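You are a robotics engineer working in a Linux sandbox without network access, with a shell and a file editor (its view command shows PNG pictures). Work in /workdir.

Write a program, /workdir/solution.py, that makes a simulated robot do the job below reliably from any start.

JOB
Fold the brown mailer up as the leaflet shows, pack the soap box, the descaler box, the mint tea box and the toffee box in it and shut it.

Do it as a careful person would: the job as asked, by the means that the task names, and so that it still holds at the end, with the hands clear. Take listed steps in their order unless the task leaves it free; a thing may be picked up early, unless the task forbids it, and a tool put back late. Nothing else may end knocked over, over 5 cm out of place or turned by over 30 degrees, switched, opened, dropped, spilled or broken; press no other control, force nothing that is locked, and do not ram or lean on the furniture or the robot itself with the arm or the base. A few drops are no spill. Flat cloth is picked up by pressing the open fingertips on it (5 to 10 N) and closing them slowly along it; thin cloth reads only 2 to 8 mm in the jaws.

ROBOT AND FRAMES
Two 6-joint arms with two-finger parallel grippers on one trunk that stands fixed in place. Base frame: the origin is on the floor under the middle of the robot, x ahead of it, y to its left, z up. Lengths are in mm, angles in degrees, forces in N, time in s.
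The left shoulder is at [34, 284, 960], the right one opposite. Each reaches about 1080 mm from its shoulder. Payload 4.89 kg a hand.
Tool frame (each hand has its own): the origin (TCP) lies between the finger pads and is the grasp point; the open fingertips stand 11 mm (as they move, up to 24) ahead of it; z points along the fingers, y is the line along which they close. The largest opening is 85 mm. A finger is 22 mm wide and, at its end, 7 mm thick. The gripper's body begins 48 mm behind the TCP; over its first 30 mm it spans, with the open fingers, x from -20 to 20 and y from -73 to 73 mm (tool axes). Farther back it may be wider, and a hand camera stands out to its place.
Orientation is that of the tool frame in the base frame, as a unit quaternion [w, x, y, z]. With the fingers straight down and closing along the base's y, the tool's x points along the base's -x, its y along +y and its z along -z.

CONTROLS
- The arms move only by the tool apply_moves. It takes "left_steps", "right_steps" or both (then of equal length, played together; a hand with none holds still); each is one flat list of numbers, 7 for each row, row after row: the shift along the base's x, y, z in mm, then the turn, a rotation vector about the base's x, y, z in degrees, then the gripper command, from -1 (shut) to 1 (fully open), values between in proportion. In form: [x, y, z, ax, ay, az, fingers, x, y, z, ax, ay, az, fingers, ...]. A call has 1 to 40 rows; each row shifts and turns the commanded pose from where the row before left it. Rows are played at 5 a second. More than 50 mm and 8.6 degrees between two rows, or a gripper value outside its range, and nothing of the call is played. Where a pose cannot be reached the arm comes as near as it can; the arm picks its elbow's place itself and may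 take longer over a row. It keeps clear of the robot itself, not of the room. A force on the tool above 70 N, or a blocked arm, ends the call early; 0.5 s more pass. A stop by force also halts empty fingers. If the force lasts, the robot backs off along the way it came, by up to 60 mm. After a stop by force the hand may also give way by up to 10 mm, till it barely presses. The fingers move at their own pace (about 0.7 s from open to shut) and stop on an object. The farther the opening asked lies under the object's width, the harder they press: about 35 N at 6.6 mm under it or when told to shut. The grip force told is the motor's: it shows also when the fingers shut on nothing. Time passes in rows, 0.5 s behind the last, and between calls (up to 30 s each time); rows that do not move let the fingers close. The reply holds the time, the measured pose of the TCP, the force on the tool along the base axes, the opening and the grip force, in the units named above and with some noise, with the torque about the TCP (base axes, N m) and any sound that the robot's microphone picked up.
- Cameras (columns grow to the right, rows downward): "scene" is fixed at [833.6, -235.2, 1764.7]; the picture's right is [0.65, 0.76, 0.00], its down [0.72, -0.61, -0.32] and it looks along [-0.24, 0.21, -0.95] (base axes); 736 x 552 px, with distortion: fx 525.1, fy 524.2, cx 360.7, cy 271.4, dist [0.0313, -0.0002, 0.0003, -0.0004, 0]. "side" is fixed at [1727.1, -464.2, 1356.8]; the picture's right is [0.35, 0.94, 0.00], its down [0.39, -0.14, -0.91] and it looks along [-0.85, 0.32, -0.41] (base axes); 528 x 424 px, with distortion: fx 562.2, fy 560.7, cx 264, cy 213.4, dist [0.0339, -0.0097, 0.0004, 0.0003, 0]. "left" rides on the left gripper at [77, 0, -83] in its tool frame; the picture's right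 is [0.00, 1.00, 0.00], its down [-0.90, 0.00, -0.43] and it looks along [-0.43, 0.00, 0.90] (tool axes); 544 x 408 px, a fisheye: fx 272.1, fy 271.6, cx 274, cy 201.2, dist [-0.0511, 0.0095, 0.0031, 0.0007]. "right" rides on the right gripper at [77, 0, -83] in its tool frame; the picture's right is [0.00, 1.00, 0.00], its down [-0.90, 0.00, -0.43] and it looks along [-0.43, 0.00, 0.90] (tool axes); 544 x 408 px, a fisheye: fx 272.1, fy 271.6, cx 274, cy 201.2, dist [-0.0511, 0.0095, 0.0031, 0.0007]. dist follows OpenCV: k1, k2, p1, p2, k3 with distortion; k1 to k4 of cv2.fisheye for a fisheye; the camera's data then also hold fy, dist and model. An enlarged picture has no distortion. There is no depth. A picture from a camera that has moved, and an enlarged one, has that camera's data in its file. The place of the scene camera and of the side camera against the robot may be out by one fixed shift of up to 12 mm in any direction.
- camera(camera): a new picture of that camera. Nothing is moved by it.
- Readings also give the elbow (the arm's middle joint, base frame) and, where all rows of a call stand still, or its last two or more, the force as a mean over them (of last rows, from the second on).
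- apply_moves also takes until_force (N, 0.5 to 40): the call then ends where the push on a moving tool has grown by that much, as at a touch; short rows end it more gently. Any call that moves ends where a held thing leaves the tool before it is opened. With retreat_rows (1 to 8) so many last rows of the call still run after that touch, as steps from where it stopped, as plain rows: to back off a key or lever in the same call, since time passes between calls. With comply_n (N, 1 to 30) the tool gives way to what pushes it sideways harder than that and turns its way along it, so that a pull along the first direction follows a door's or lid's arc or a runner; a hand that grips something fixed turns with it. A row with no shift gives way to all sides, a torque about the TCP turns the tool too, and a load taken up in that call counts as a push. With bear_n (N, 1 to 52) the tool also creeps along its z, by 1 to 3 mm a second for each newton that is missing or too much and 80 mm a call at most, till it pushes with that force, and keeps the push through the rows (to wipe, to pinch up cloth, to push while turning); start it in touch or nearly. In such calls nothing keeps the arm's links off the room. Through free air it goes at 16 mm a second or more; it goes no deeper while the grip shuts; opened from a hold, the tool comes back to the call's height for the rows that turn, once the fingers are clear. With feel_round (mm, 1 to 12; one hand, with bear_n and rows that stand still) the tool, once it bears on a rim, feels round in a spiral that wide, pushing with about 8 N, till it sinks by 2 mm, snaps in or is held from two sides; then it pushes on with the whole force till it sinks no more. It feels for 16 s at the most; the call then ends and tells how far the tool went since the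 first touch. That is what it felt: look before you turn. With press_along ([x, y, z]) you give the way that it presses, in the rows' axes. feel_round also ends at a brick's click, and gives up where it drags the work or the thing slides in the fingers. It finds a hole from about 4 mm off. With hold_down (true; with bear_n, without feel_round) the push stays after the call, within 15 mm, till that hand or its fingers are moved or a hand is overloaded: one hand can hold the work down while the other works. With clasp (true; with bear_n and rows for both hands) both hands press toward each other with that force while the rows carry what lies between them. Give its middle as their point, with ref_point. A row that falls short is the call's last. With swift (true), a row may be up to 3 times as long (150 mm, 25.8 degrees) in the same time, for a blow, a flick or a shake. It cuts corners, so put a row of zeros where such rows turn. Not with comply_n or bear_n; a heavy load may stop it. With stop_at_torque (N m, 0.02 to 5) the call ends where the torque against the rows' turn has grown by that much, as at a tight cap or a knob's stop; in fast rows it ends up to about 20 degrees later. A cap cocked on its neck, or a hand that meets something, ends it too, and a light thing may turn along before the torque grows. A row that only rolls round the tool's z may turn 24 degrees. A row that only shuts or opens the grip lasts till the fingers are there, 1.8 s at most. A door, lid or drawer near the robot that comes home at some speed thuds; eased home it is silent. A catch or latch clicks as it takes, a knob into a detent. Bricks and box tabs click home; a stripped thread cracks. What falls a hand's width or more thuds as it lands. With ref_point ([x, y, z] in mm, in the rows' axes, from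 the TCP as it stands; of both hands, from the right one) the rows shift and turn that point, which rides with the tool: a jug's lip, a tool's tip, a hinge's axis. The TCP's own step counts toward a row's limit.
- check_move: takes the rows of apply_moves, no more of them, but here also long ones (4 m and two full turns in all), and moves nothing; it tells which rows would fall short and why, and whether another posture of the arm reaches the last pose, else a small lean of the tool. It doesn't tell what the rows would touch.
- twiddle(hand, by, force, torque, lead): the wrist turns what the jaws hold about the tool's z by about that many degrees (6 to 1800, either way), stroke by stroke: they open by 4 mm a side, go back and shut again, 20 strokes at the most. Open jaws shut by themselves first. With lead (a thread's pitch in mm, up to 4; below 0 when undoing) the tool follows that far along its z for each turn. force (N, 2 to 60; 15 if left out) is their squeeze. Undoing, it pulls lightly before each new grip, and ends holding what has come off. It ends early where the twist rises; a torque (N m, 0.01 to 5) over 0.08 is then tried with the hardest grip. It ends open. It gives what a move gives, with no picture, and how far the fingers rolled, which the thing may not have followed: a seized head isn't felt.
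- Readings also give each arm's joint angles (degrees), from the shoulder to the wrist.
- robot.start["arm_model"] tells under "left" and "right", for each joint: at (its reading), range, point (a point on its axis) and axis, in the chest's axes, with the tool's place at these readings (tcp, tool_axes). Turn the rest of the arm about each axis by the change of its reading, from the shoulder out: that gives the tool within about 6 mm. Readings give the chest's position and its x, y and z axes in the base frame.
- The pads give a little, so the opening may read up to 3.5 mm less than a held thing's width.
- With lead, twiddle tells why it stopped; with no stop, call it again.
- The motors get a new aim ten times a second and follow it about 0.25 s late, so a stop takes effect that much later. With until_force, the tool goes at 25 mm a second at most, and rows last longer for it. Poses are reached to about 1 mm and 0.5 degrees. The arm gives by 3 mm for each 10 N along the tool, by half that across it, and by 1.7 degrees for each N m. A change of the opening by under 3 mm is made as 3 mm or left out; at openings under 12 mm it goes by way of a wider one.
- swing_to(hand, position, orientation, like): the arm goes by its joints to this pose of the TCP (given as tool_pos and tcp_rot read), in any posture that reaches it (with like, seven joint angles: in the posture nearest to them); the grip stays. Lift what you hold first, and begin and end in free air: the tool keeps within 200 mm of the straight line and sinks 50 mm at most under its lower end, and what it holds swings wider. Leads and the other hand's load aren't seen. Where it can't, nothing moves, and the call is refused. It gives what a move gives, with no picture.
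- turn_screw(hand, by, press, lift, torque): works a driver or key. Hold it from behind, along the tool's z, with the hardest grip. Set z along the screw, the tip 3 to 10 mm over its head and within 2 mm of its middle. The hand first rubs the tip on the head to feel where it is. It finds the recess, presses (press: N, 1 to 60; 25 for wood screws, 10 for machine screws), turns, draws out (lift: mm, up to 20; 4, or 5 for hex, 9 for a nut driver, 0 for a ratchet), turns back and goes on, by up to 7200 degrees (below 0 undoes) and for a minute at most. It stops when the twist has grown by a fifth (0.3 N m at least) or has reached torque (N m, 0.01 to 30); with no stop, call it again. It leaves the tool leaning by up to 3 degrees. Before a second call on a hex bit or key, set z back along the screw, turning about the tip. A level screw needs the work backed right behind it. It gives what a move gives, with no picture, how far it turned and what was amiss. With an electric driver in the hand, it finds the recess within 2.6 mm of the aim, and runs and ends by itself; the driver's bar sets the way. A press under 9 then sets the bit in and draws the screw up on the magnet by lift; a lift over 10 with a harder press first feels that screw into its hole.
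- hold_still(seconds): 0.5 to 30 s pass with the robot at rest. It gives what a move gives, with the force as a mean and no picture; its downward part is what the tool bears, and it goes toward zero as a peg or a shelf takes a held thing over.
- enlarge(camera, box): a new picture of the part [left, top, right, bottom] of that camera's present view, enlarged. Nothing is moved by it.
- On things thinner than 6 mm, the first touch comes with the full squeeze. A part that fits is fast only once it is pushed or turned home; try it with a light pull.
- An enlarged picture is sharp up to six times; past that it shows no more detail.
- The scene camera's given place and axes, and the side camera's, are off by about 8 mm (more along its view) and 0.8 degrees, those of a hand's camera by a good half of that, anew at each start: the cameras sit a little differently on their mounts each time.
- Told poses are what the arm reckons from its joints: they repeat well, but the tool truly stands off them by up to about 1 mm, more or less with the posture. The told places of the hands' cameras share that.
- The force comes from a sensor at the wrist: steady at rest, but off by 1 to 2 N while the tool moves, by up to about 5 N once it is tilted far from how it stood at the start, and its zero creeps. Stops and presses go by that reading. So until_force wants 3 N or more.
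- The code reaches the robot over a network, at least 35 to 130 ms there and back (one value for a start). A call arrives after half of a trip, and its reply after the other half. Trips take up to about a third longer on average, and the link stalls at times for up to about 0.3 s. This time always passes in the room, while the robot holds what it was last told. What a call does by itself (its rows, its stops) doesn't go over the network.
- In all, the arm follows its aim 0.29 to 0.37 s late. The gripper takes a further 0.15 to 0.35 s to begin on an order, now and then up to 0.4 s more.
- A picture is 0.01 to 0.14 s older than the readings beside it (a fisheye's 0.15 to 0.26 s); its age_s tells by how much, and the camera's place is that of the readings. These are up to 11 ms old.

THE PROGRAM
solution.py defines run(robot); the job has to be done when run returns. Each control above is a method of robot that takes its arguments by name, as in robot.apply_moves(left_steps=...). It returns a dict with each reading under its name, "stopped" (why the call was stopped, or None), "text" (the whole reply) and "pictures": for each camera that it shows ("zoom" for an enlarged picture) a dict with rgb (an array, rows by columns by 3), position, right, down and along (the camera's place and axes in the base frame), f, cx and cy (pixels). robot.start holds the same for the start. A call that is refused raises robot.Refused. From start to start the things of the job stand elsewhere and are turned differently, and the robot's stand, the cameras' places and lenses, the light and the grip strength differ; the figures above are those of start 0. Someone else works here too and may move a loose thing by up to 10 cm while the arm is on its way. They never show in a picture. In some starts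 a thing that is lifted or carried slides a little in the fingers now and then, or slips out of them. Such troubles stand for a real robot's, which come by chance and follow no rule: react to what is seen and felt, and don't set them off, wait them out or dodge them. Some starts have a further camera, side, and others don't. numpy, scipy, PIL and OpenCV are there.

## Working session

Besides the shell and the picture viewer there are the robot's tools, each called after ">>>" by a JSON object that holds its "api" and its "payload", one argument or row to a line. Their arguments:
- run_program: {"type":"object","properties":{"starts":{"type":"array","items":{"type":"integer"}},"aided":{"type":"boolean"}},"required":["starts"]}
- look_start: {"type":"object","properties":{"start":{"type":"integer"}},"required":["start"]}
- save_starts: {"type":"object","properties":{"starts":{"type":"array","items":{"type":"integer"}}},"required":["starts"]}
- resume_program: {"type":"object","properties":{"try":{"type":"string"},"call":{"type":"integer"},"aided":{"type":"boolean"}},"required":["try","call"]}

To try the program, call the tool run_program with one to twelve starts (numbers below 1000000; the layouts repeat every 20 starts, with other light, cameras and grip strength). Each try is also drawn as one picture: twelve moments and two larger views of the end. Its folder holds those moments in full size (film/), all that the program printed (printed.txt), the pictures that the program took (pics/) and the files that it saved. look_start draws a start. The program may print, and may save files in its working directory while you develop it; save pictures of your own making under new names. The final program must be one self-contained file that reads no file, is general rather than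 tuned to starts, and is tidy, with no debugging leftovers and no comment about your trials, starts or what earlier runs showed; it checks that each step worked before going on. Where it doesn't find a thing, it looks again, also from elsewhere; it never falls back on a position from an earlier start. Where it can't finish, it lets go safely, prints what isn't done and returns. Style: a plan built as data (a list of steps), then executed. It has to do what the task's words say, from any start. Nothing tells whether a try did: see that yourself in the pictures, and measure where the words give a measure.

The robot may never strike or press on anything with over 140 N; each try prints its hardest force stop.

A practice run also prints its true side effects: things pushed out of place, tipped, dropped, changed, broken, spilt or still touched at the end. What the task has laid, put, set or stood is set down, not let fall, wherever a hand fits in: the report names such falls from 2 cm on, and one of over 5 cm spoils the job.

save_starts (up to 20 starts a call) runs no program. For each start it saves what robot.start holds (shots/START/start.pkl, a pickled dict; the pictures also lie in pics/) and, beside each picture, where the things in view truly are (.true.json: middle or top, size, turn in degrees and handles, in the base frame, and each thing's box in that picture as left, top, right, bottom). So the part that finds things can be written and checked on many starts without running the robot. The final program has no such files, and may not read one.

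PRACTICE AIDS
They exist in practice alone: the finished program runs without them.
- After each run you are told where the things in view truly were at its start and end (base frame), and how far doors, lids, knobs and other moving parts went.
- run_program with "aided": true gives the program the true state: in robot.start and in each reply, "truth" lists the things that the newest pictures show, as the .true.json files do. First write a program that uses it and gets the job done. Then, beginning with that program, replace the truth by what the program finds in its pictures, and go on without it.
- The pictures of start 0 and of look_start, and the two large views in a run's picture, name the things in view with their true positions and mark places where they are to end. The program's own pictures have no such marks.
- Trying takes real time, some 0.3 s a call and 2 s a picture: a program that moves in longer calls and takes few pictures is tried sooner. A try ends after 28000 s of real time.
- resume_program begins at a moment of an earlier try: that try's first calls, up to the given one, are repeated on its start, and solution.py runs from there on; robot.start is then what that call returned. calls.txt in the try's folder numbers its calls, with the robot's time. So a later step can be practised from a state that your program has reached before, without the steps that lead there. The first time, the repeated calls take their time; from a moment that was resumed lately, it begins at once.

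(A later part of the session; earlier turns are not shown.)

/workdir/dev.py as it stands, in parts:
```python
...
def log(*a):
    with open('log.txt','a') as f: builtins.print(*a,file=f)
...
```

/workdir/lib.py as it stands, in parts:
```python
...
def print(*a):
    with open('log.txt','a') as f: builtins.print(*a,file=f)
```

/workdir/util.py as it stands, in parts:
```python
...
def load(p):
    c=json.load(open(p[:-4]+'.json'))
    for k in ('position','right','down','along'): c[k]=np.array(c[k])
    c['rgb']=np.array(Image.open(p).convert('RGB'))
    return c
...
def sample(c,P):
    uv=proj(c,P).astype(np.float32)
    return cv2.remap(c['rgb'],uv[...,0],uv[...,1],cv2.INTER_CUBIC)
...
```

```bash
cd /workdir && cat fold.py shut.py
```

```text
# ---------------------------------------------------------------- folding

HAND_OF = {-1: 'left', 1: 'right'}
NAME_OF = HAND_OF
HALF = 1.5


def rectangle(x0, x1, y0, y1):
    return [(x0, y0), (x1, y0), (x1, y1), (x0, y1)]


def cutting_pattern():
    """Each panel of the flat mailer: its parent, a point of its crease, the way out from the crease, its outline."""
    ear = [(94.8, 62), (145, 62), (148.8, 66), (148.8, 101.5), (124, 115), (94.8, 117.3)]
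    wing = [(87.2, 122.7), (95, 124), (105, 129), (114, 137), (122, 146), (130, 157), (138.4, 171),
            (138.4, 209.5), (87.2, 227.5)]
    tuck = [(82.3, 234.7), (82.3, 266), (80.5, 275), (75.5, 283), (68, 288), (59, 289.7)]
    panels = {
        'base': (None, (0, 0), (0, 1), rectangle(-98.1, 98.1, -59, 59)),
        'front wall': ('base', (0, -59), (0, -1), rectangle(-94.8, 94.8, -119.1, -59)),
        'back wall': ('base', (0, 59), (0, 1), rectangle(-94.8, 94.8, 59, 120)),
        'lid': ('back wall', (0, 120), (0, 1), rectangle(-87.2, 87.2, 120, 234.7)),
        'tuck flap': ('lid', (0, 234.7), (0, 1), tuck + [(-x, y) for x, y in tuck[::-1]])}
    for s, side in NAME_OF.items():
        for name, parent, crease, outline in (
                ('front ear', 'front wall', 94.8, [(x, -y) for x, y in ear]),
                ('back ear', 'back wall', 94.8, ear),
                ('lid wing', 'lid', 87.2, wing),
                ('outer wall', 'base', 98.1, rectangle(98.1, 159.2, -60.3, 60.3)),
                ('wall top', side + ' outer wall', 159.2, rectangle(159.2, 166, -56, 56)),
                ('inner wall', side + ' wall top', 166, [(166, -55.7), (223.8, -53), (223.8, 53), (166, 55.7)])):
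            panels[side + ' ' + name] = (parent, (s * crease, 0), (s, 0), [(s * x, y) for x, y in outline])
    return panels


PANELS = cutting_pattern()


def placing(panel, folds):
    """Rotation and shift that take a panel from the flat pattern to its place at these crease angles."""
    parent, crease, out, _ = PANELS[panel]
    if parent is None:
        return np.eye(3), np.array([0, 0, HALF])
    axes, shift = placing(parent, folds)
    bend, pivot = turn(np.array([out[1], -out[0], 0]) * folds.get(panel, 0)), np.array([*crease, 0])
    return axes @ bend, shift + axes @ (pivot - bend @ pivot)


def behind(panel, folds, x, y, az, lean, gap=0):
    """The pose at which the shut fingertips touch a panel's outer face at the pattern's point x, y."""
    axes, shift = placing(panel, folds)
    tool = tool_axes(to(az=az, lean=lean))
    push = axes[:, 2] @ tool
    corner = np.array([11, 7, 0]) * np.tanh(5 * push)
    depth = max(11 * abs(push[0]) + 7 * abs(push[1]), 7.5 * abs(push[0]) + 13 * abs(push[1]) - 6.5 * push[2])
    point = shift + axes @ [x, y, -HALF - gap - depth + corner @ push]
    return to(*point - tool @ corner, az, lean, 0)


def hold(job, hand, x, y, az, lean, jaws=0, force=30, above=80):
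    arms = job.arms
    arms.go(hand, to(x, y, above, az, lean, jaws), to(z=18))
    if arms.feel(hand, z=-22, force=5, pace=5) is None:
        raise Failed('no card under the holding hand')
    arms.bear(hand, force)


def front_wall(job):
    arms = job.arms
    arms.go('right', to(80, -150, 60, 270, (15, -30), 0))
    hold(job, 'left', -10, 22, 180, (-25, 0))
    job.locate()
    over = lambda a, r=48: behind('front wall', {'front wall': a}, np.interp(a, (30, 110), (80, 45)), -59 - r, 270, (np.interp(a, (90, 130), (15, 0)), np.interp(a, (40, 120), (-30, -12))))
    arms.go('right', to(80, -150, 60), to(z=-14), to(y=-122))
    arms.go('right', *[over(a, 53) for a in (10, 30, 50)], *[over(a) for a in (70, 90, 110, 125, 138, 150)], pace=10, rest=35)
    job.note('over')
    arms.go('right', over(125), over(100), over(75), over(60), to(z=100), pace=15)
    job.note('rest')


def under_lid(a):
    """The slanted fingers lie under the right edge of the tuck flap, with the lid raised by this angle."""
    return to(72, 70 + 186 * cos(a), 186 * sin(a) - 26, 270, (50, max(0, a - 70) / 3), 0)


def raise_lid(job):
    arms = job.arms
    arms.go('right', to(170, -60, 110, 270, (20, 0)), to(130, 256, 50, lean=(50, 0)), to(z=-40))
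    arms.go('right', *map(under_lid, range(-3, 70, 6)), pace=25, rest=10)
    job.note('up')
    arms.go('right', *map(under_lid, range(63, 10, -6)), pace=25)
    job.note('rest')


def back_wall(job):
    arms = job.arms
    arms.go('left', to(z=60), to(-185, 0, az=180, lean=(-15, 0), jaws=85))
    hold(job, 'left', -185, 0, 180, (-15, 0), jaws=85, force=40, above=50)
    job.locate()
    arms.go('right', *map(under_lid, range(15, 125, 6)), pace=25, rest=5)
    job.note('up')
    arms.go('right', *map(under_lid, range(117, 40, -6)), pace=25)
    job.note('rest')
    crease_back(job)


def crease_back(job):
    arms, x = job.arms, -30
    push = lambda a: behind('back wall', {'back wall': a}, x, 109, 340, (0, np.interp(a, (100, 150), (25, 10))))
    arms.go('right', to(y=240, z=80, lean=(30, 10)), to(x, 220, 50, 340, (0, 18)), to(x, 170, 30, lean=(0, 25)))
    arms.go('right', to(y=115, z=42), *map(push, (90, 110, 125, 138, 147, 154)), pace=10, rest=35)
    job.note('over')
    arms.go('right', *map(push, (138, 125, 100, 75)), to(y=130), pace=15)
    arms.go('right', to(200, 130, 60, lean=(5, 10)))
    arms.go('left', to(z=90))
    job.note('rest')


def carry(job, x, y, yaw):
    arms, hand = job.arms, job.holder
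    there = Frame([x, y, 740], yaw)
    arms.move({h: [arms.frame.pose_into(there.pose_out(arms.pose(h)))] for h in HANDS}, pace=12)
    arms.frame = there
    job.note('carried')


def aside(s):
    return to(210 * s, -30, 130, 270 + 65 * s, (10 * s, 0), 0)


def hold_front_wall(job, s):
    """The hand of side s takes the front wall between its fingers and holds it upright."""
    arms, hand, other = job.arms, HAND_OF[s], HAND_OF[-s]
    if job.holder == hand:
        return
    if not job.holder:
        arms.move({other: [to(z=130), aside(-s)], hand: [to(z=130), aside(s)]})
        job.locate()
    arms.go(hand, to(z=130), aside(s), to(62 * s, -59 if job.holder else -68, 130, 270 + 90 * s, (12 * s, 0), 30 if job.holder else 44), to(z=34))
    arms.go(hand, to(y=-59, jaws=20), to(jaws=0), rest=4, pace=10)
    if job.holder:
        arms.jaws(other, 24)
        arms.go(other, to(z=130), aside(-s))
    job.holder = hand
    job.note('held')
    job.locate()


def ears(job, s):
    arms, hand = job.arms, HAND_OF[s]
    hold_front_wall(job, -s)
    for wall, t, table in (('back', 1, ((0, 90, 26, 0, 32), (30, 90, 25, -10, 28), (60, 70, 23, -15, 16), (90, 40, 17, -16, 14), (130, 0, 8, -20, 14), (165, 0, 10, -24, 14))),
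                           ('front', -1, ((0, 0, 8, -14, 14), (40, 0, 12, -8, 14), (90, 0, 14, -3, 14), (130, 0, 10, 3, 14), (165, 0, 10, 3, 14)))):
        ear = '%s %s ear' % (NAME_OF[s], wall)

        def push(a, gap=0):
            _, az, lx, ly, height = [np.interp(a, [r[0] for r in table], k) for k in zip(*table)]
            return behind(ear, {wall + ' wall': 87 - 2 * t, ear: a}, s * (94.8 + np.interp(a, (0, 90), (47, 38))), t * (59 + height), 270 + s * az, (s * lx, ly), gap)
        first = push(-18, 8)
        arms.go(hand, to(172 * s, None, None, first[3], first[4:6]), to(y=first[1], z=60), first)
        arms.go(hand, *[push(a) for a in (0, 20, 40, 60, 80, 100, 120, 140, 155)], pace=15, rest=15)
        job.note('over')
        arms.go(hand, push(140), push(115), push(90), push(65), pace=20)
        arms.go(hand, to(145 * s, 15 * t), to(160 * s, 10 * t, 50, lean=(8 * s, -12)))
        job.note('rest')


def straighten(job, s):
    """Sets the back wall upright again by a light push on a wing of the standing lid."""
    arms, hand = job.arms, HAND_OF[s]
    arms.go(hand, to(z=135), to(185 * s, 0, 135, 270 + 90 * s, (15 * s, 0), 0), to(y=145), to(126 * s))
    arms.go(hand, to(y=62), to(y=100), pace=15)
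    arms.go(hand, to(185 * s), to(y=0))
    job.note('nudged')


def under_edge(s, x, z, lean):
    """The pose at which a side flap's edge, that far out and that high, lies against the shut fingers' side."""
    return to(s * (x - 20 * sin(lean) + 13 * cos(lean)), -31, z - 20 * cos(lean) - 13 * sin(lean), 270, (s * lean, lean / 3), 0)


def outer_wall(job, s, tilt):
    arms, hand, other = job.arms, HAND_OF[s], HAND_OF[-s]
    hold_front_wall(job, -s)
    level = arms.pose(other)
    pivot = np.array([-98.1 * s, 0, 0])
    tilted = lambda t: to(*pivot + turn([0, -s * t, 0]) @ (level[:3] - pivot), lean=level[4:6] - (s * t, 0))
    edge = lambda a, t=0: under_edge(s, 196.2 * cos(t) - 98.1 + 125.7 * cos(a), 196.2 * sin(t) + 125.7 * sin(a), np.interp(a, (5, 65), (35, 0)))
    first = edge(tilt - 4, tilt)
    arms.go(hand, to(z=130), to(first[0] + 25 * s, first[1], 130, first[3], first[4:6], 0))
    arms.go(other, *map(tilted, np.linspace(0, tilt, 5)), pace=12)
    job.note('tilted')
    arms.go(hand, to(z=first[2]), first, pace=25)
    steps = np.linspace([tilt, tilt], [45, 0], 6)
    arms.move({hand: [edge(a, t) for a, t in steps], other: [tilted(t) for a, t in steps]}, pace=12)
    job.note('level')
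    arms.go(hand, *map(edge, range(50, 91, 10)), edge(94), pace=25, rest=15)
    job.note('up')
    arms.go(hand, *map(edge, (80, 65, 50, 38)), to(z=130))
    job.note('rest')


def roll(job, s):
    arms, hand, wall = job.arms, HAND_OF[s], NAME_OF[s] + ' outer wall'
    hold_front_wall(job, -s)
    straighten(job, s)
    # x is the place of the inner finger's pad
    at = lambda x, z, w, lean=0: to(s * (x + w / 2 * cos(lean)), -3, z - w / 2 * sin(lean), 270, (s * lean, -5), w)
    arms.go(hand, at(222, 130, 0), at(222, 45, 0))
    arms.go(hand, at(200, 68, 0), at(174, 88, 0), at(143, 100, 0), at(111, 104, 0), pace=20)
    job.note('up')
    arms.go(hand, at(90, 100, 20, 5), at(75, 90, 40), at(64, 75, 50), at(58, 60, 50), at(58, 48, 46), at(65, 38, 38), pace=8)
    job.note('over')
    arms.go(hand, at(68, 20, 34, -3), at(72, 14, 34, -7), pace=8)
    job.note('down')
    arms.go(hand, at(77, 15, 28, -6), to(), at(82, 17, 22, -4), to(), at(86, 19, 16, -2), to(), at(90, 20, 10), to(), to(s * 94.7, jaws=0), pace=2, rest=3)
    job.note('pinch', arms.opening(hand))
    arms.shift(hand, z=-3)
    arms.jaws(hand, 20)
    job.note('loose')
    arms.go(hand, to(z=85), to(jaws=0), rest=3)
    job.note('top', *arms.feel(hand, z=-25))
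    for force in (8, 16, 25):
        arms.bear(hand, force)
        job.note('press', *arms.tip(hand))
    arms.go(hand, to(z=100))
    job.note('rest')


# ---------------------------------------------------------------- shutting

TRAY = {'front wall': 90, 'back wall': 90}


def wing(job, s):
    arms, hand, panel = job.arms, HAND_OF[s], NAME_OF[s] + ' lid wing'
    hold_front_wall(job, -s)

    def push(a, gap=0):
        lean = np.interp(a, (90, 160), (14, 27))
        az = 270 + s * np.interp(a, (0, 90, 160), (130, 80, 24))
        return behind(panel, {**TRAY, 'lid': 8 * cos(a) * (a > 5), panel: a}, s * 123, 162, az, (s * lean * sin(a), lean * cos(a)), gap)
    first = push(0, 12)
    arms.go(hand, to(z=130), to(190 * s, 20, 130, first[3], (0, 8), 0), to(y=first[1] + 15), first)
    arms.go(hand, *map(push, range(15, 151, 15)), push(162), pace=15, rest=35)
    job.note('over')
    arms.go(hand, *map(push, range(140, 69, -10)), pace=15)
    arms.go(hand, to(170 * s))
    job.note('rest')


def tuck(job, most=118):
    arms = job.arms
    hold_front_wall(job, -1)

    def grip(a, lid, jaws=0, out=8):
        axes, shift = placing('tuck flap', {**TRAY, 'lid': lid, 'tuck flap': a})
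        return to(*shift + axes @ [35, 234.7 + out, 0], 360, (0, -a - lid), jaws)
    arms.go('right', to(z=260), grip(0, 0, 40, 80), grip(0, 0, 40), grip(0, 0), rest=3)
    job.note('pinch', arms.opening('right'))
    arms.go('right', *[grip(*p) for p in np.linspace((0, 0), (most, -40), 15)], rest=25)
    job.note('over')
    arms.go('right', *[grip(*p) for p in np.linspace((most, -40), (64, -14), 7)], grip(64, -14, 24), rest=3)
    arms.go('right', grip(64, -14, 24, 80), to(z=260, lean=(0, 0)))
    job.note('rest')


def astride(gape, bend, out=35, jaws=58):
    """Open fingers, one on the lid and one that far out on the tuck flap, which give them these angles."""
    fall = bend - gape
    ridge = np.array([59 - 114.7 * cos(gape), 62.5 + 114.7 * sin(gape)]) + 2.2 * np.array([sin((gape - fall) / 2), cos((gape - fall) / 2)])
    front = ridge - out * np.array([cos(fall), sin(fall)])
    back = ridge + (np.sqrt(jaws ** 2 - (out * sin(bend)) ** 2) - out * cos(bend)) * np.array([cos(gape), -sin(gape)])
    return to(15, *(front + back) / 2, 360, (0, np.degrees(np.arcsin((front[1] - back[1]) / jaws))), jaws)


def shut_lid(job):
    arms = job.arms
    arms.jaws('left', 24)
    arms.go('left', to(z=75))
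    job.holder = None
    arms.go('left', to(-102, -62, 75, 180, (-13, -6), 0), to(y=-30))
    arms.feel('left', z=-16, force=4)
    arms.bear('left', 15)
    job.note('held', *arms.tip('left'))
    tip = lambda gape: to(15, 59 - 102 * cos(gape) + 1.5 * sin(gape) - 42.5, 62.5 + 102 * sin(gape) + 1.5 * cos(gape), 360, (0, 0), 85)
    arms.go('right', tip(118) + (0, 0, 100, 0, 0, 0, 0), tip(118))
    arms.go('right', *map(tip, range(114, 33, -8)), pace=15)
    job.note('tipped')
    arms.go('right', astride(34, 40, 70, 85), astride(34, 45, 35), pace=10, rest=3)
    job.note('astride')
    arms.go('right', *[astride(34, b) for b in range(50, 81, 5)], pace=5)
    job.note('half')
    arms.go('right', *[astride(34, b) for b in range(80, 111, 5)], pace=5)
    job.note('bent')
    arms.go('right', *[astride(*p) for p in ((30, 110, 32), (26, 110, 28), (22, 108, 23), (18, 103, 19))], pace=3)
    job.note('in')
    arms.go('right', *[astride(*p) for p in ((14, 99, 14), (10, 96, 10), (6, 93, 6), (3, 91, 3))], pace=3)
    job.note('down')
    arms.go('right', to(y=-66, z=66), pace=5)
    arms.feel('right', z=-6, force=4)
    arms.bear('right', 10)
    arms.go('right', to(), rest=39)
    job.note('pressed', *arms.tip('right'))
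    arms.shift('right', z=20, pace=2)
    arms.move({hand: [to(z=130)] for hand in HANDS})
    job.note('free')
```

```bash
cd /workdir && cat dev.py exp.py util.py mon.py r2.py r3.py; cat mk.sh
```

```text
import builtins, traceback
def log(*a):
    with open('log.txt','a') as f: builtins.print(*a,file=f)
class Count:
    def __init__(s,r): s._r=r;s.n=0;s.T={};s.start=r.start;s.Refused=r.Refused;s.sounds=[];s.see(r.start)
    def see(s,r):
        for t in r.get('truth') or []: s.T[t['name'].replace('brown mailer ','')]=t
        for l in r['text'].split('\n'):
            if re.search('sound|heard|click|thud|microph',l): s.sounds.append('<'+l[:120]+'>')
    def __getattr__(s,k):
        def f(**kw):
            s.n+=1;r=getattr(s._r,k)(**kw);s.see(r)
            if 'short' in r['text'] and k!='check_move': log('  SHORT',s.n,[l for l in r['text'].split('\n') if 'short' in l][0][:200])
            return r
        return f
ARM={'arm_model':{'left':{'point':[[60,420,0]]},'right':{'point':[[60,-420,0]]}},'chest position':[0,0,960]}
LEAF={'centre':[562,314],'yaw':5}
class DevJob:
    def __init__(j,robot):
        j.r=Count(robot);j.arms=Arms(j.r);j.prev={};j.cams={};j.holder=next((h for h in HANDS if robot.start[h+'_gripper_force']>10 and 0.3<robot.start[h+'_gripper_width']<12),None)
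        j.cams.update(robot.start['pictures'])
        j.locate();j.near={};B={h:Body(ARM,h) for h in HANDS};L=j.r.T.get('leaflet') or LEAF;play=j.arms.play
        if L:
            u,v=np.meshgrid(np.linspace(-210,210,22),np.linspace(0,1,17));L=np.c_[Frame([*L['centre'][:2],740],L['yaw']).out(np.c_[u.ravel(),v.ravel()*193-96,v.ravel()*265]),np.full(u.size,3)]
        def watched(paths,**o):
            for i in range(min(map(len,paths.values()))):
                S=[B[h].shape(paths[h][i] if h in paths else j.arms.aim[h]) for h in HANDS]
                for k,v in(('arms',min(gap_between(np.vstack(S[0][:2]),S[1][0]),gap_between(S[0][0],S[1][1]))),('hands',gap_between(S[0][1],S[1][1])),('llim',S[0][2]),('rlim',S[1][2]),('leaf',99 if L is None else min(gap_between(np.vstack(s[:2]),L) for s in S))): j.near[k]=min(j.near.get(k,999),v)
            return play(paths,**o)
        j.arms.play=watched
    def locate(j):
        m=j.r.T['brown mailer'];j.arms.frame=Frame([*m['centre'][:2],740],m['yaw'])
    def zoom(j,cam='scene',P=(0,0,50),half=200):
        if cam not in j.cams:
            try: j.cams[cam]=j.r.camera(camera=cam)['pictures'][cam]
            except j.r.Refused: return j.zoom('scene',P,half)
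        c=j.cams[cam];d=j.arms.frame.out(P)-c['position'];z=d@c['along']
        u=c['f']*(d@c['right'])/z+c['cx'];v=c['f']*(d@c['down'])/z+c['cy'];r=c['f']*half/z;H,W=c['rgb'].shape[:2]
        return j.r.enlarge(camera=cam,box=[max(0,int(u-r)),max(0,int(v-.75*r)),min(W,int(u+r)),min(H,int(v+.75*r))])
    def note(j,tag,*a):
        f=lambda v,p='%.0f':'('+' '.join(p%x for x in v)+')';T=j.r.T;m=T.get('brown mailer');now={k:t['now'] for k,t in T.items() if 'now' in t}
        log('#%d t%.0f'%(j.r.n,j.arms.reading['clock']),tag,*['%.1f'%x for x in a],f([*m['centre'],m['yaw'],m['tilt']]) if m else '',*[h[0].upper()+f(j.arms.force(h)) for h in HANDS],
            *['%s=%d'%(''.join(w[0] for w in k.split()) if ' ' in k else k,v) for k,v in now.items() if abs(v-j.prev.get(k,0))>=1],*j.r.sounds,*['[%s %d]'%kv for kv in j.near.items() if kv[1]<25]);j.near={};j.prev=now;j.r.sounds.clear()
def run(robot):
    j=DevJob(robot)
    try: exp(j)
    except Exception as e: log('FAILED',repr(e)[:300],[(f.name,f.lineno) for f in traceback.extract_tb(e.__traceback__)]);j.note('fail')
def exp(j):
    a=j.arms;M=a.frame;a.frame=Frame([0,0,740]);r=j.r
    home={h:to(350,-520*s,330,180,(0,0),85) for s,h in HAND_OF.items()}
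    a.move({h:[to(z=340),home[h]] for h in HANDS});j.note('home');r.camera(camera='scene')
    c=M.out([0,50,0]);a.frame=M;j.zoom('scene',(0,60,0),350);a.frame=Frame([0,0,740])
    for dx,dy,z,az in((30,-40,230,180),(0,0,200,265),(-110,-30,170,335)):
        a.go('right',to(c[0]+dx,c[1]+dy,z,az),rest=2);r.camera(camera='right')
    for n in('soap box','descaler box'):
        t=r.T[n];a.go('right',to(z=300),to(*t['centre'][:2],300,225+wrap(t['yaw']-225,180)),to(z=200),rest=2);r.camera(camera='right')
    a.go('right',to(z=330),home['right'])
    a.go('left',to(c[0]-60,c[1],330),to(z=250),rest=2);r.camera(camera='left');j.note('left')
import json,numpy as np,cv2
from PIL import Image
def load(p):
    c=json.load(open(p[:-4]+'.json'))
    for k in ('position','right','down','along'): c[k]=np.array(c[k])
    c['rgb']=np.array(Image.open(p).convert('RGB'))
    return c
def proj(c,P):
    P=np.asarray(P,float)-c['position']
    x=P@c['right'];y=P@c['down'];z=P@c['along']
    m=c.get('model')
    if m=='fisheye':
        r=np.hypot(x,y)+1e-9;t=np.arctan2(r,z);k=c['dist']
        td=t*(1+k[0]*t**2+k[1]*t**4+k[2]*t**6+k[3]*t**8);u=x/r*td;v=y/r*td
    else:
        u=x/z;v=y/z
        if m:
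            k=c['dist'];r2=u*u+v*v;g=1+k[0]*r2+k[1]*r2**2+k[4]*r2**3
            u,v=u*g+2*k[2]*u*v+k[3]*(r2+2*u*u),v*g+k[2]*(r2+2*v*v)+2*k[3]*u*v
    return np.stack([c['f']*u+c['cx'],c.get('fy',c['f'])*v+c['cy']],-1)
def sample(c,P):
    uv=proj(c,P).astype(np.float32)
    return cv2.remap(c['rgb'],uv[...,0],uv[...,1],cv2.INTER_CUBIC)
def ray(c,uv):
    uv=np.asarray(uv,float).reshape(-1,1,2);K=np.array([[c['f'],0,c['cx']],[0,c.get('fy',c['f']),c['cy']],[0,0,1]]);m=c.get('model')
    n=cv2.fisheye.undistortPoints(uv,K,np.array(c['dist'])) if m=='fisheye' else cv2.undistortPoints(uv,K,np.array(c['dist']) if m else None)
    n=n.reshape(-1,2);return n[:,:1]*c['right']+n[:,1:]*c['down']+c['along']
def onz(c,uv,z=740):
    d=ray(c,uv);return c['position']+d*((z-c['position'][2])/d[:,2:])
import sys,glob
from PIL import Image
import numpy as np
fs=sum([sorted(glob.glob(a)) for a in sys.argv[3:]],[]);cols=int(sys.argv[1]);w=int(sys.argv[2]);h=w*3//4
im=Image.new('RGB',(cols*w,h*(-(-len(fs)//cols))))
for i,f in enumerate(fs): im.paste(Image.open(f).convert('RGB').resize((w,h),Image.LANCZOS),(i%cols*w,i//cols*h))
im.save('mine/m.png');print([f.split('/')[-1] for f in fs])
import json,pickle
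for fn in('core.py','body.py'): exec(open(fn).read())
def leaf(L):
    F=Frame([*L['centre'][:2],740],L['yaw']);u,v=np.meshgrid(np.linspace(-210,210,22),np.linspace(0,1,17))
    return np.c_[F.out(np.c_[u.ravel(),v.ravel()*193-96,v.ravel()*265]),np.full(u.size,3)]
if __name__=='__main__':
  for n in range(20):
    st=pickle.load(open(f'shots/{n}/start.pkl','rb'));T={}
    import glob
    for f in glob.glob(f'shots/{n}/pics/*.true.json'):
        d=json.load(open(f));T.update({t['name']:t for t in (d if isinstance(d,list) else d.get('things'))})
    B={h:Body(st,h) for h in HANDS};L=leaf(T['leaflet']);m=T['brown mailer'];o='%2d M(%d %d %d) Lf(%d %d %d)'%(n,*m['centre'][:2],m['yaw'],*T['leaflet']['centre'][:2],T['leaflet']['yaw'])
    for k in('soap box','descaler box','mint tea box','toffee box'):
        t=T[k];c=np.array(t['centre']);o+=' |%d %d'%tuple(c[:2])
        if c[0]<700: continue
        for h in HANDS[::-1]:
            best=None
            for lean in range(0,70,5):
                for q in range(4):
                    a=t['yaw']+90*q;p=np.array([*c[:2],744+11*sin(lean),a+180,lean*cos(a),lean*sin(a),60.]);p[:2]+=(10 if q%2==0 else 0)*np.array([cos(a),sin(a)])
                    p2=p.copy();p2[3]=90
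                    arm,hand,_=B[h].shape(p);mg=B[h].shape(p2)[2]
                    if mg>6 and gap_between(np.vstack([arm,hand]),L)>15: best=best or (lean,q%2)
            o+=' %s%d:%s'%(h[0].upper(),np.linalg.norm(c[:2]-B[h].foot[:2]),'%d%s'%(best[0],'wl'[best[1]]) if best else '-')
            if best: break
    print(o)
import json,pickle,glob
from r2 import *
def truth(n):
    T={}
    for f in glob.glob(f'shots/{n}/pics/*.true.json'): T.update({t['name']:t for t in json.load(open(f))['things']})
    return T
if __name__=='__main__':
  for n in range(20):
    st=pickle.load(open(f'shots/{n}/start.pkl','rb'));T=truth(n);B={h:Body(st,h) for h in HANDS};L=leaf(T['leaflet']);o='%2d'%n
    for k in('soap box','descaler box','mint tea box','toffee box'):
        t=T[k];c=np.array(t['centre']);o+=' |%d %d'%tuple(c[:2])
        for h in HANDS[::-1]:
            best=None;top=-99
            for lean in range(0,61,5):
                for q,skew in sorted([(q,s) for q in range(4) for s in((0,-12,12,-25,25) if q%2==0 else(0,))],key=lambda v:abs(v[1])):
                    a=t['yaw']+90*q+skew;p=np.array([*c[:2],744+11*sin(lean),a+180*(lean>35),lean*cos(a),lean*sin(a),60.]);p[:2]+=(15 if q%2==0 else 0)*np.array([cos(a-skew),sin(a-skew)])
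                    arm,hand,mg=B[h].shape(p)
                    if mg>6:
                        g=gap_between(np.vstack([arm,hand]),L);top=max(top,g)
                        if g>15: best=best or (lean,'wl'[q%2],skew,g)
                if best: break
            o+=' %s:%s'%(h[0].upper(),'%d%s%+d g%d'%best if best else '-(%d)'%top)
            if best: break
    print(o)
#!/bin/sh
cd /workdir && cat core.py body.py fold.py shut.py dev.py ${1:-exp.py} > solution.py && python -m py_compile solution.py
```

```bash
cd /workdir && ls runs | tail -8; ls runs/029_start3 runs/029_start3/pics; cat runs/029_start3/pics/*_right.json | head -30; python mon.py 3 560 'runs/029_start3/pics/*.png'
```

```text
027_start0
028_start0
029_start11
029_start13
029_start3
029_start5
029_start8
029_start9
runs/029_start3:
calls.txt
film
film.png
log.txt
pics
printed.txt
solution.py

runs/029_start3/pics:
000_left.json
000_left.png
000_right.json
000_right.png
000_scene.json
000_scene.png
000_side.json
000_side.png
002_scene.json
002_scene.png
003_zoom.json
003_zoom.png
005_right.json
005_right.png
008_right.json
008_right.png
010_right.json
010_right.png
013_right.json
013_right.png
015_right.json
015_right.png
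019_left.json
019_left.png
{"position": [447.3, -352.2, 1089.8], "right": [-0.0005, 1.0, -0.0009], "down": [0.9029, 0.0008, 0.43], "along": [0.43, -0.0005, -0.9029], "f": 272.1, "cx": 274.0, "cy": 201.2, "fy": 271.6, "dist": [-0.0511, 0.0095, 0.0031, 0.0007], "model": "fisheye", "age_s": 0.194}{"position": [578.7, -172.0, 1063.6], "right": [-0.0001, 1.0, -0.0011], "down": [0.903, 0.0006, 0.4297], "along": [0.4297, -0.0009, -0.903], "f": 272.1, "cx": 274.0, "cy": 201.2, "fy": 271.6, "dist": [-0.0511, 0.0095, 0.0031, 0.0007], "model": "fisheye", "age_s": 0.204}{"position": [619.4, -210.1, 1033.8], "right": [-0.9957, 0.0924, 0.0039], "down": [0.0849, 0.8977, 0.4324], "along": [0.0363, 0.4308, -0.9017], "f": 272.1, "cx": 274.0, "cy": 201.2, "fy": 271.6, "dist": [-0.0511, 0.0095, 0.0031, 0.0007], "model": "fisheye", "age_s": 0.201}{"position": [584.2, -195.0, 1002.9], "right": [-0.4259, -0.9048, -0.0065], "down": [-0.8175, 0.3817, 0.4314], "along": [-0.3878, 0.189, -0.9022], "f": 272.1, "cx": 274.0, "cy": 201.2, "fy": 271.6, "dist": [-0.0511, 0.0095, 0.0031, 0.0007], "model": "fisheye", "age_s": 0.2}{"position": [266.4, -202.7, 1033.2], "right": [-0.4719, 0.8816, 0.0051], "down": [0.7943, 0.4227, 0.4365], "along": [0.3827, 0.21, -0.8997], "f": 272.1, "cx": 274.0, "cy": 201.2, "fy": 271.6, "dist": [-0.0511, 0.0095, 0.0031, 0.0007], "model": "fisheye", "age_s": 0.196}{"position": [267.7, -97.2, 1033.0], "right": [-0.939, 0.3439, -0.0019], "down": [0.3088, 0.8457, 0.4354], "along": [0.1514, 0.4083, -0.9002], "f": 272.1, "cx": 274.0, "cy": 201.2, "fy": 271.6, "dist": [-0.0511, 0.0095, 0.0031, 0.0007], "model": "fisheye", "age_s": 0.217}['000_left.png', '000_right.png', '000_scene.png', '000_side.png', '002_scene.png', '003_zoom.png', '005_right.png', '008_right.png', '010_right.png',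 '013_right.png', '015_right.png', '019_left.png']
```

View /workdir/mine/m.png

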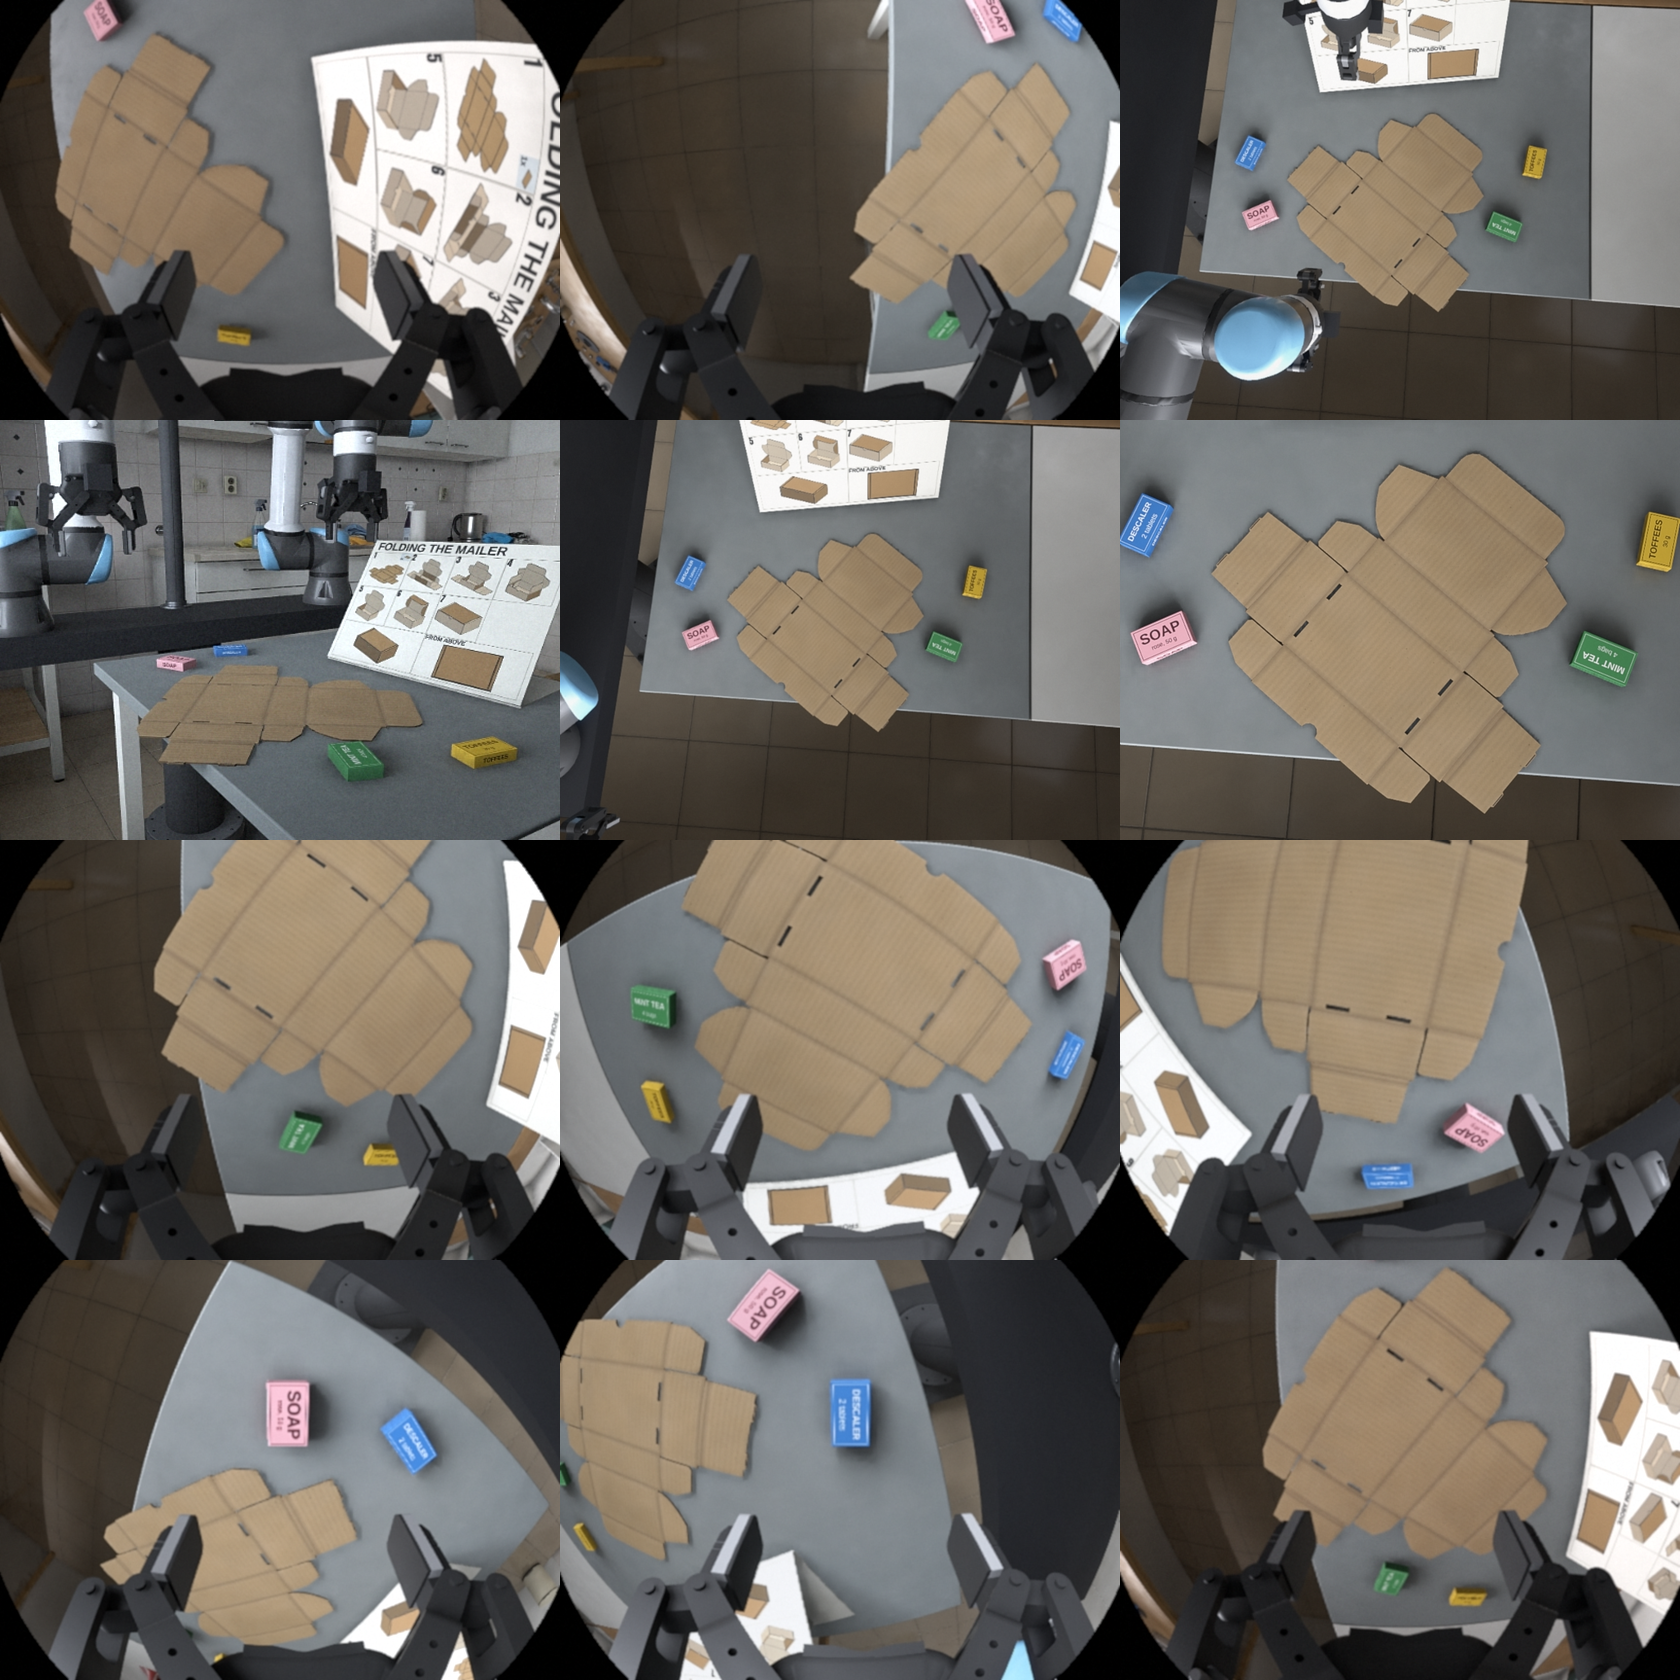

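```bash
cd /workdir && python mon.py 5 380 'runs/029_start[5891]*/pics/002_scene.png' 'runs/029_start[5891]*/pics/003_zoom.png' 'runs/029_start[5891]*/pics/008_right.png'; cat runs/029_start3/pics/003_zoom.json; python -c "
from PIL import Image;import glob
for f in glob.glob('runs/029*/pics/00[238]*.png'): print(f[5:],Image.open(f).size,end='; ')"; cat shots/3/pics/000_scene.true.json | head -c 1500
```

```text
['002_scene.png', '002_scene.png', '002_scene.png', '002_scene.png', '002_scene.png', '003_zoom.png', '003_zoom.png', '003_zoom.png', '003_zoom.png', '003_zoom.png', '008_right.png', '008_right.png', '008_right.png', '008_right.png', '008_right.png']
{"position": [650.0, -283.6, 1741.2], "right": [0.9967, 0.0817, 0.0], "down": [0.0806, -0.9824, -0.1687], "along": [-0.0138, 0.1681, -0.9857], "f": 1062.7, "cx": 375.3, "cy": 265.0, "age_s": 0.084}029_start3/pics/002_scene.png (736, 552); 029_start3/pics/003_zoom.png (736, 550); 029_start3/pics/008_right.png (544, 408); 029_start11/pics/002_scene.png (736, 552); 029_start11/pics/003_zoom.png (736, 550); 029_start11/pics/008_right.png (544, 408); 029_start8/pics/002_scene.png (736, 552); 029_start8/pics/003_zoom.png (736, 550); 029_start8/pics/008_right.png (544, 408); 029_start5/pics/002_scene.png (736, 552); 029_start5/pics/003_zoom.png (736, 550); 029_start5/pics/008_right.png (544, 408); 029_start13/pics/002_scene.png (736, 552); 029_start13/pics/003_zoom.png (736, 550); 029_start13/pics/008_right.png (544, 408); 029_start9/pics/002_scene.png (736, 552); 029_start9/pics/003_zoom.png (736, 550); 029_start9/pics/008_right.png (544, 408); {"time_s": 0.0, "things": [{"name": "brown mailer", "centre": [595.0, -172.0, 741.0], "size": [196.0, 118.0, 3.0], "yaw": -37.0, "tilt": 0, "foot_top_z": [740.0, 743.0], "box": [271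, 235, 403, 362]}, {"name": "soap box", "centre": [335.0, -166.0, 749.0], "size": [68.0, 42.0, 18.0], "yaw": 28.0, "tilt": 0, "foot_top_z": [740.0, 758.0], "box": [160, 263, 209, 303]}, {"name": "brown mailer inside", "top": [597.0, -169.0, 743.0], "size": [152.0, 91.0], "yaw": -37.0}, {"name": "descaler box", "centre": [294.0, -24.0, 748.0], "size": [70.0, 40.0, 17.0], "yaw": 70.0, "tilt": 0, "foot_top_z": [740.0, 757.0], "box": [150, 178, 192, 224]}, {"name": "mint tea box", "centre": [878.0, -154.0, 749.0], "size": [70.0, 44.0, 18.0], "yaw": 161.0, "tilt": 0, "foot_top_z": [740.0, 758.0], "box": [479, 278, 529, 318]}, {"name": "toffee box", "centre": [941.0, -1.0, 748.0], "size": [66.0, 40.0, 17.0], "yaw": 81.0, "tilt": 0, "foot_top_z": [740.0, 757.0], "box": [529, 191, 561, 235]}, {"name": "leaflet", "centre": [631.0, 262.0, 873.0], "size": [420.0, 193.0, 265.0], "yaw": 9.0, "tilt": 0, "foot_top_z": [740.0, 1005.0], "box": [233, -12, 514, 121]}, {"name": "brown mailer front wall", "centre": [542.0, -244.0, 741.0], "moves": "turns", "axis": [-0.8, 0.6, 0.0], "pivot": [560.0, -219.0, 741.0], "now": 0.0, "shut_open": [90.0, 0.0], "box": [248, 288, 357, 388]}, {"name": "brown mailer left lid wing", "centre": [614.0, 36.0, 741.0], "handles": [[604.0, 59.0, 741.0]], "moves": "turns", "axis": [0.6, 0.
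```

View /workdir/mine/m.png

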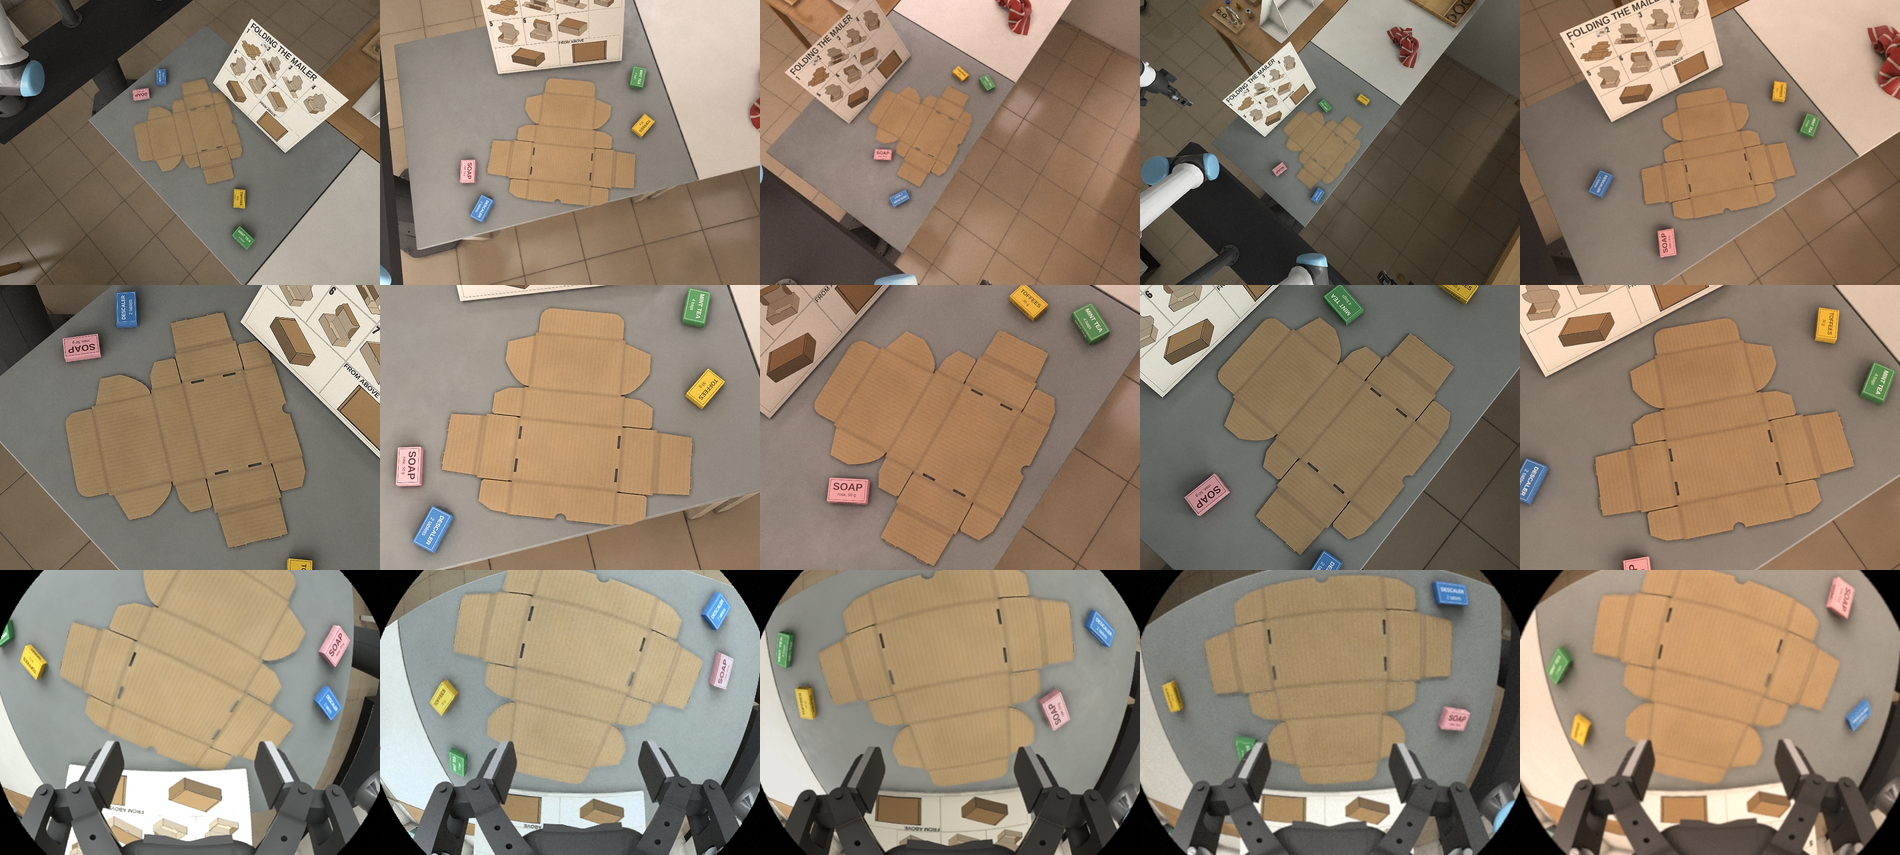

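```bash
cd /workdir && cat > v0.py <<'E'
import json,glob,numpy as np,cv2
from util import *
import matplotlib; matplotlib.use('Agg')
E
python -c "import matplotlib" ; cat > v0.py <<'E'
import json,glob,numpy as np,cv2
from util import *
def feat(rgb):
    t=np.log(rgb.astype(float)+4);return np.stack([t[...,0]-t[...,1],t[...,1]-t[...,2],t.mean(-1)],-1)
S={}
for cam in('scene','right','left'):
  for n in range(20):
    p=f'shots/{n}/pics/000_{cam}.png';c=load(p);T={t['name']:t for t in json.load(open(p[:-4]+'.true.json'))['things']}
    x,y=np.meshgrid(np.arange(350,1000,4.),np.arange(-170,120,4.));F=feat(sample(c,np.stack([x,y,x*0+740],-1))).reshape(-1,3);F=F[F[:,2]>4.1]
    s=F[:,0]+F[:,1];lo,hi=np.percentile(s,[10,30]);tab=np.median(F[(s>lo)&(s<hi)],0);S.setdefault((cam,'table'),[]).append(tab)
    G=feat(c['rgb'])
    for k in('brown mailer','soap box','descaler box','mint tea box','toffee box','leaflet'):
        if k not in T or 'box' not in T[k]: continue
        l,t,r,b=T[k]['box'];u,v=(l+r)//2,(t+b)//2;h=max(2,min(r-l,b-t)//5)
        if cam!='scene' and (v>190): continue
        q=G[max(0,v-h):v+h,max(0,u-h):u+h].reshape(-1,3)
        if len(q) and v>h: S.setdefault((cam,k),[]).append(np.median(q,0)-tab)
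    if cam=='scene':
        x,y=np.meshgrid(np.arange(750,1000,4.),np.arange(-460,-400,4.));S.setdefault((cam,'floor'),[]).append(np.median(feat(sample(c,np.stack([x,y,x*0+740],-1))).reshape(-1,3),0)-tab)
for k,v in S.items():
    v=np.array(v);print(k,len(v),*[np.round(np.percentile(v[:,i],[0,15,50,85,100]),2) for i in range(3)])
E
python v0.py
```

```text
('scene', 'table') 20 [-0.06 -0.04 -0.01  0.02  0.11] [-0.01  0.01  0.03  0.07  0.11] [4.54 4.68 4.74 4.86 5.02]
('scene', 'brown mailer') 20 [0.18 0.18 0.19 0.2  0.21] [0.25 0.26 0.26 0.27 0.27] [0.   0.01 0.07 0.1  0.14]
('scene', 'soap box') 20 [0.27 0.31 0.33 0.34 0.35] [-0.07 -0.07 -0.07 -0.06 -0.05] [0.24 0.27 0.34 0.47 0.52]
('scene', 'descaler box') 20 [-0.42 -0.36 -0.34 -0.29 -0.25] [-0.36 -0.35 -0.33 -0.3  -0.27] [-0.14 -0.02  0.09  0.17  0.37]
('scene', 'mint tea box') 20 [-0.51 -0.47 -0.41 -0.39 -0.38] [0.32 0.34 0.36 0.4  0.43] [-0.3  -0.25 -0.17 -0.1  -0.03]
('scene', 'toffee box') 20 [0.14 0.2  0.21 0.22 0.23] [0.84 0.89 0.94 0.97 1.01] [-0.16  0.02  0.09  0.12  0.15]
('scene', 'leaflet') 20 [0.03 0.04 0.04 0.05 0.05] [-0.    0.02  0.03  0.04  0.05] [-0.66  0.13  0.39  0.61  0.69]
('scene', 'floor') 20 [-0.26  0.01  0.13  0.16  0.17] [-0.17 -0.02  0.14  0.18  0.2 ] [-3.39 -3.24 -0.33 -0.12  0.26]
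('right', 'table') 20 [-0.09 -0.04 -0.02  0.05  0.09] [-0.03 -0.    0.03  0.06  0.11] [4.66 4.81 4.96 5.15 5.26]
('right', 'brown mailer') 14 [0.17 0.17 0.18 0.18 0.18] [0.23 0.24 0.25 0.26 0.27] [-0.01  0.04  0.07  0.11  0.23]
('right', 'soap box') 11 [0.02 0.15 0.24 0.32 0.33] [-0.07 -0.07 -0.06 -0.05 -0.04] [-3.43  0.22  0.3   0.37  0.54]
('right', 'leaflet') 8 [0.01 0.01 0.02 0.12 0.16] [0.02 0.02 0.02 0.15 0.23] [-0.05 -0.03 -0.    0.05  0.43]
('right', 'descaler box') 14 [-0.4  -0.39 -0.38 -0.31 -0.04] [-0.36 -0.35 -0.33 -0.25 -0.08] [-3.37 -0.03  0.03  0.1   0.23]
('left', 'table') 20 [-0.06 -0.04  0.    0.02  0.07] [-0.02  0.    0.02  0.06  0.08] [4.5  4.74 4.89 5.02 5.21]
('left', 'brown mailer') 16 [0.17 0.17 0.18 0.19 0.21] [0.24 0.25 0.26 0.27 0.27] [-0.15 -0.07  0.01  0.08  0.13]
('left', 'soap box') 7 [0.13 0.17 0.26 0.31 0.33] [-0.06 -0.06 -0.06 -0.05 -0.05] [0.21 0.23 0.27 0.39 0.42]
('left', 'leaflet') 17 [-0.02  0.01  0.04  0.04  0.05] [-0.03  0.    0.04  0.05  0.05] [0.26 0.33 0.5  0.64 0.71]
('left', 'descaler box') 8 [-0.34 -0.31 -0.29 -0.24 -0.01] [-0.34 -0.31 -0.3  -0.24 -0.08] [-3.16 -0.04  0.03  0.08  0.11]Traceback (most recent call last):
  File "<string>", line 1, in <module>
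    import matplotlib
ModuleNotFoundError: No module named 'matplotlib'
```

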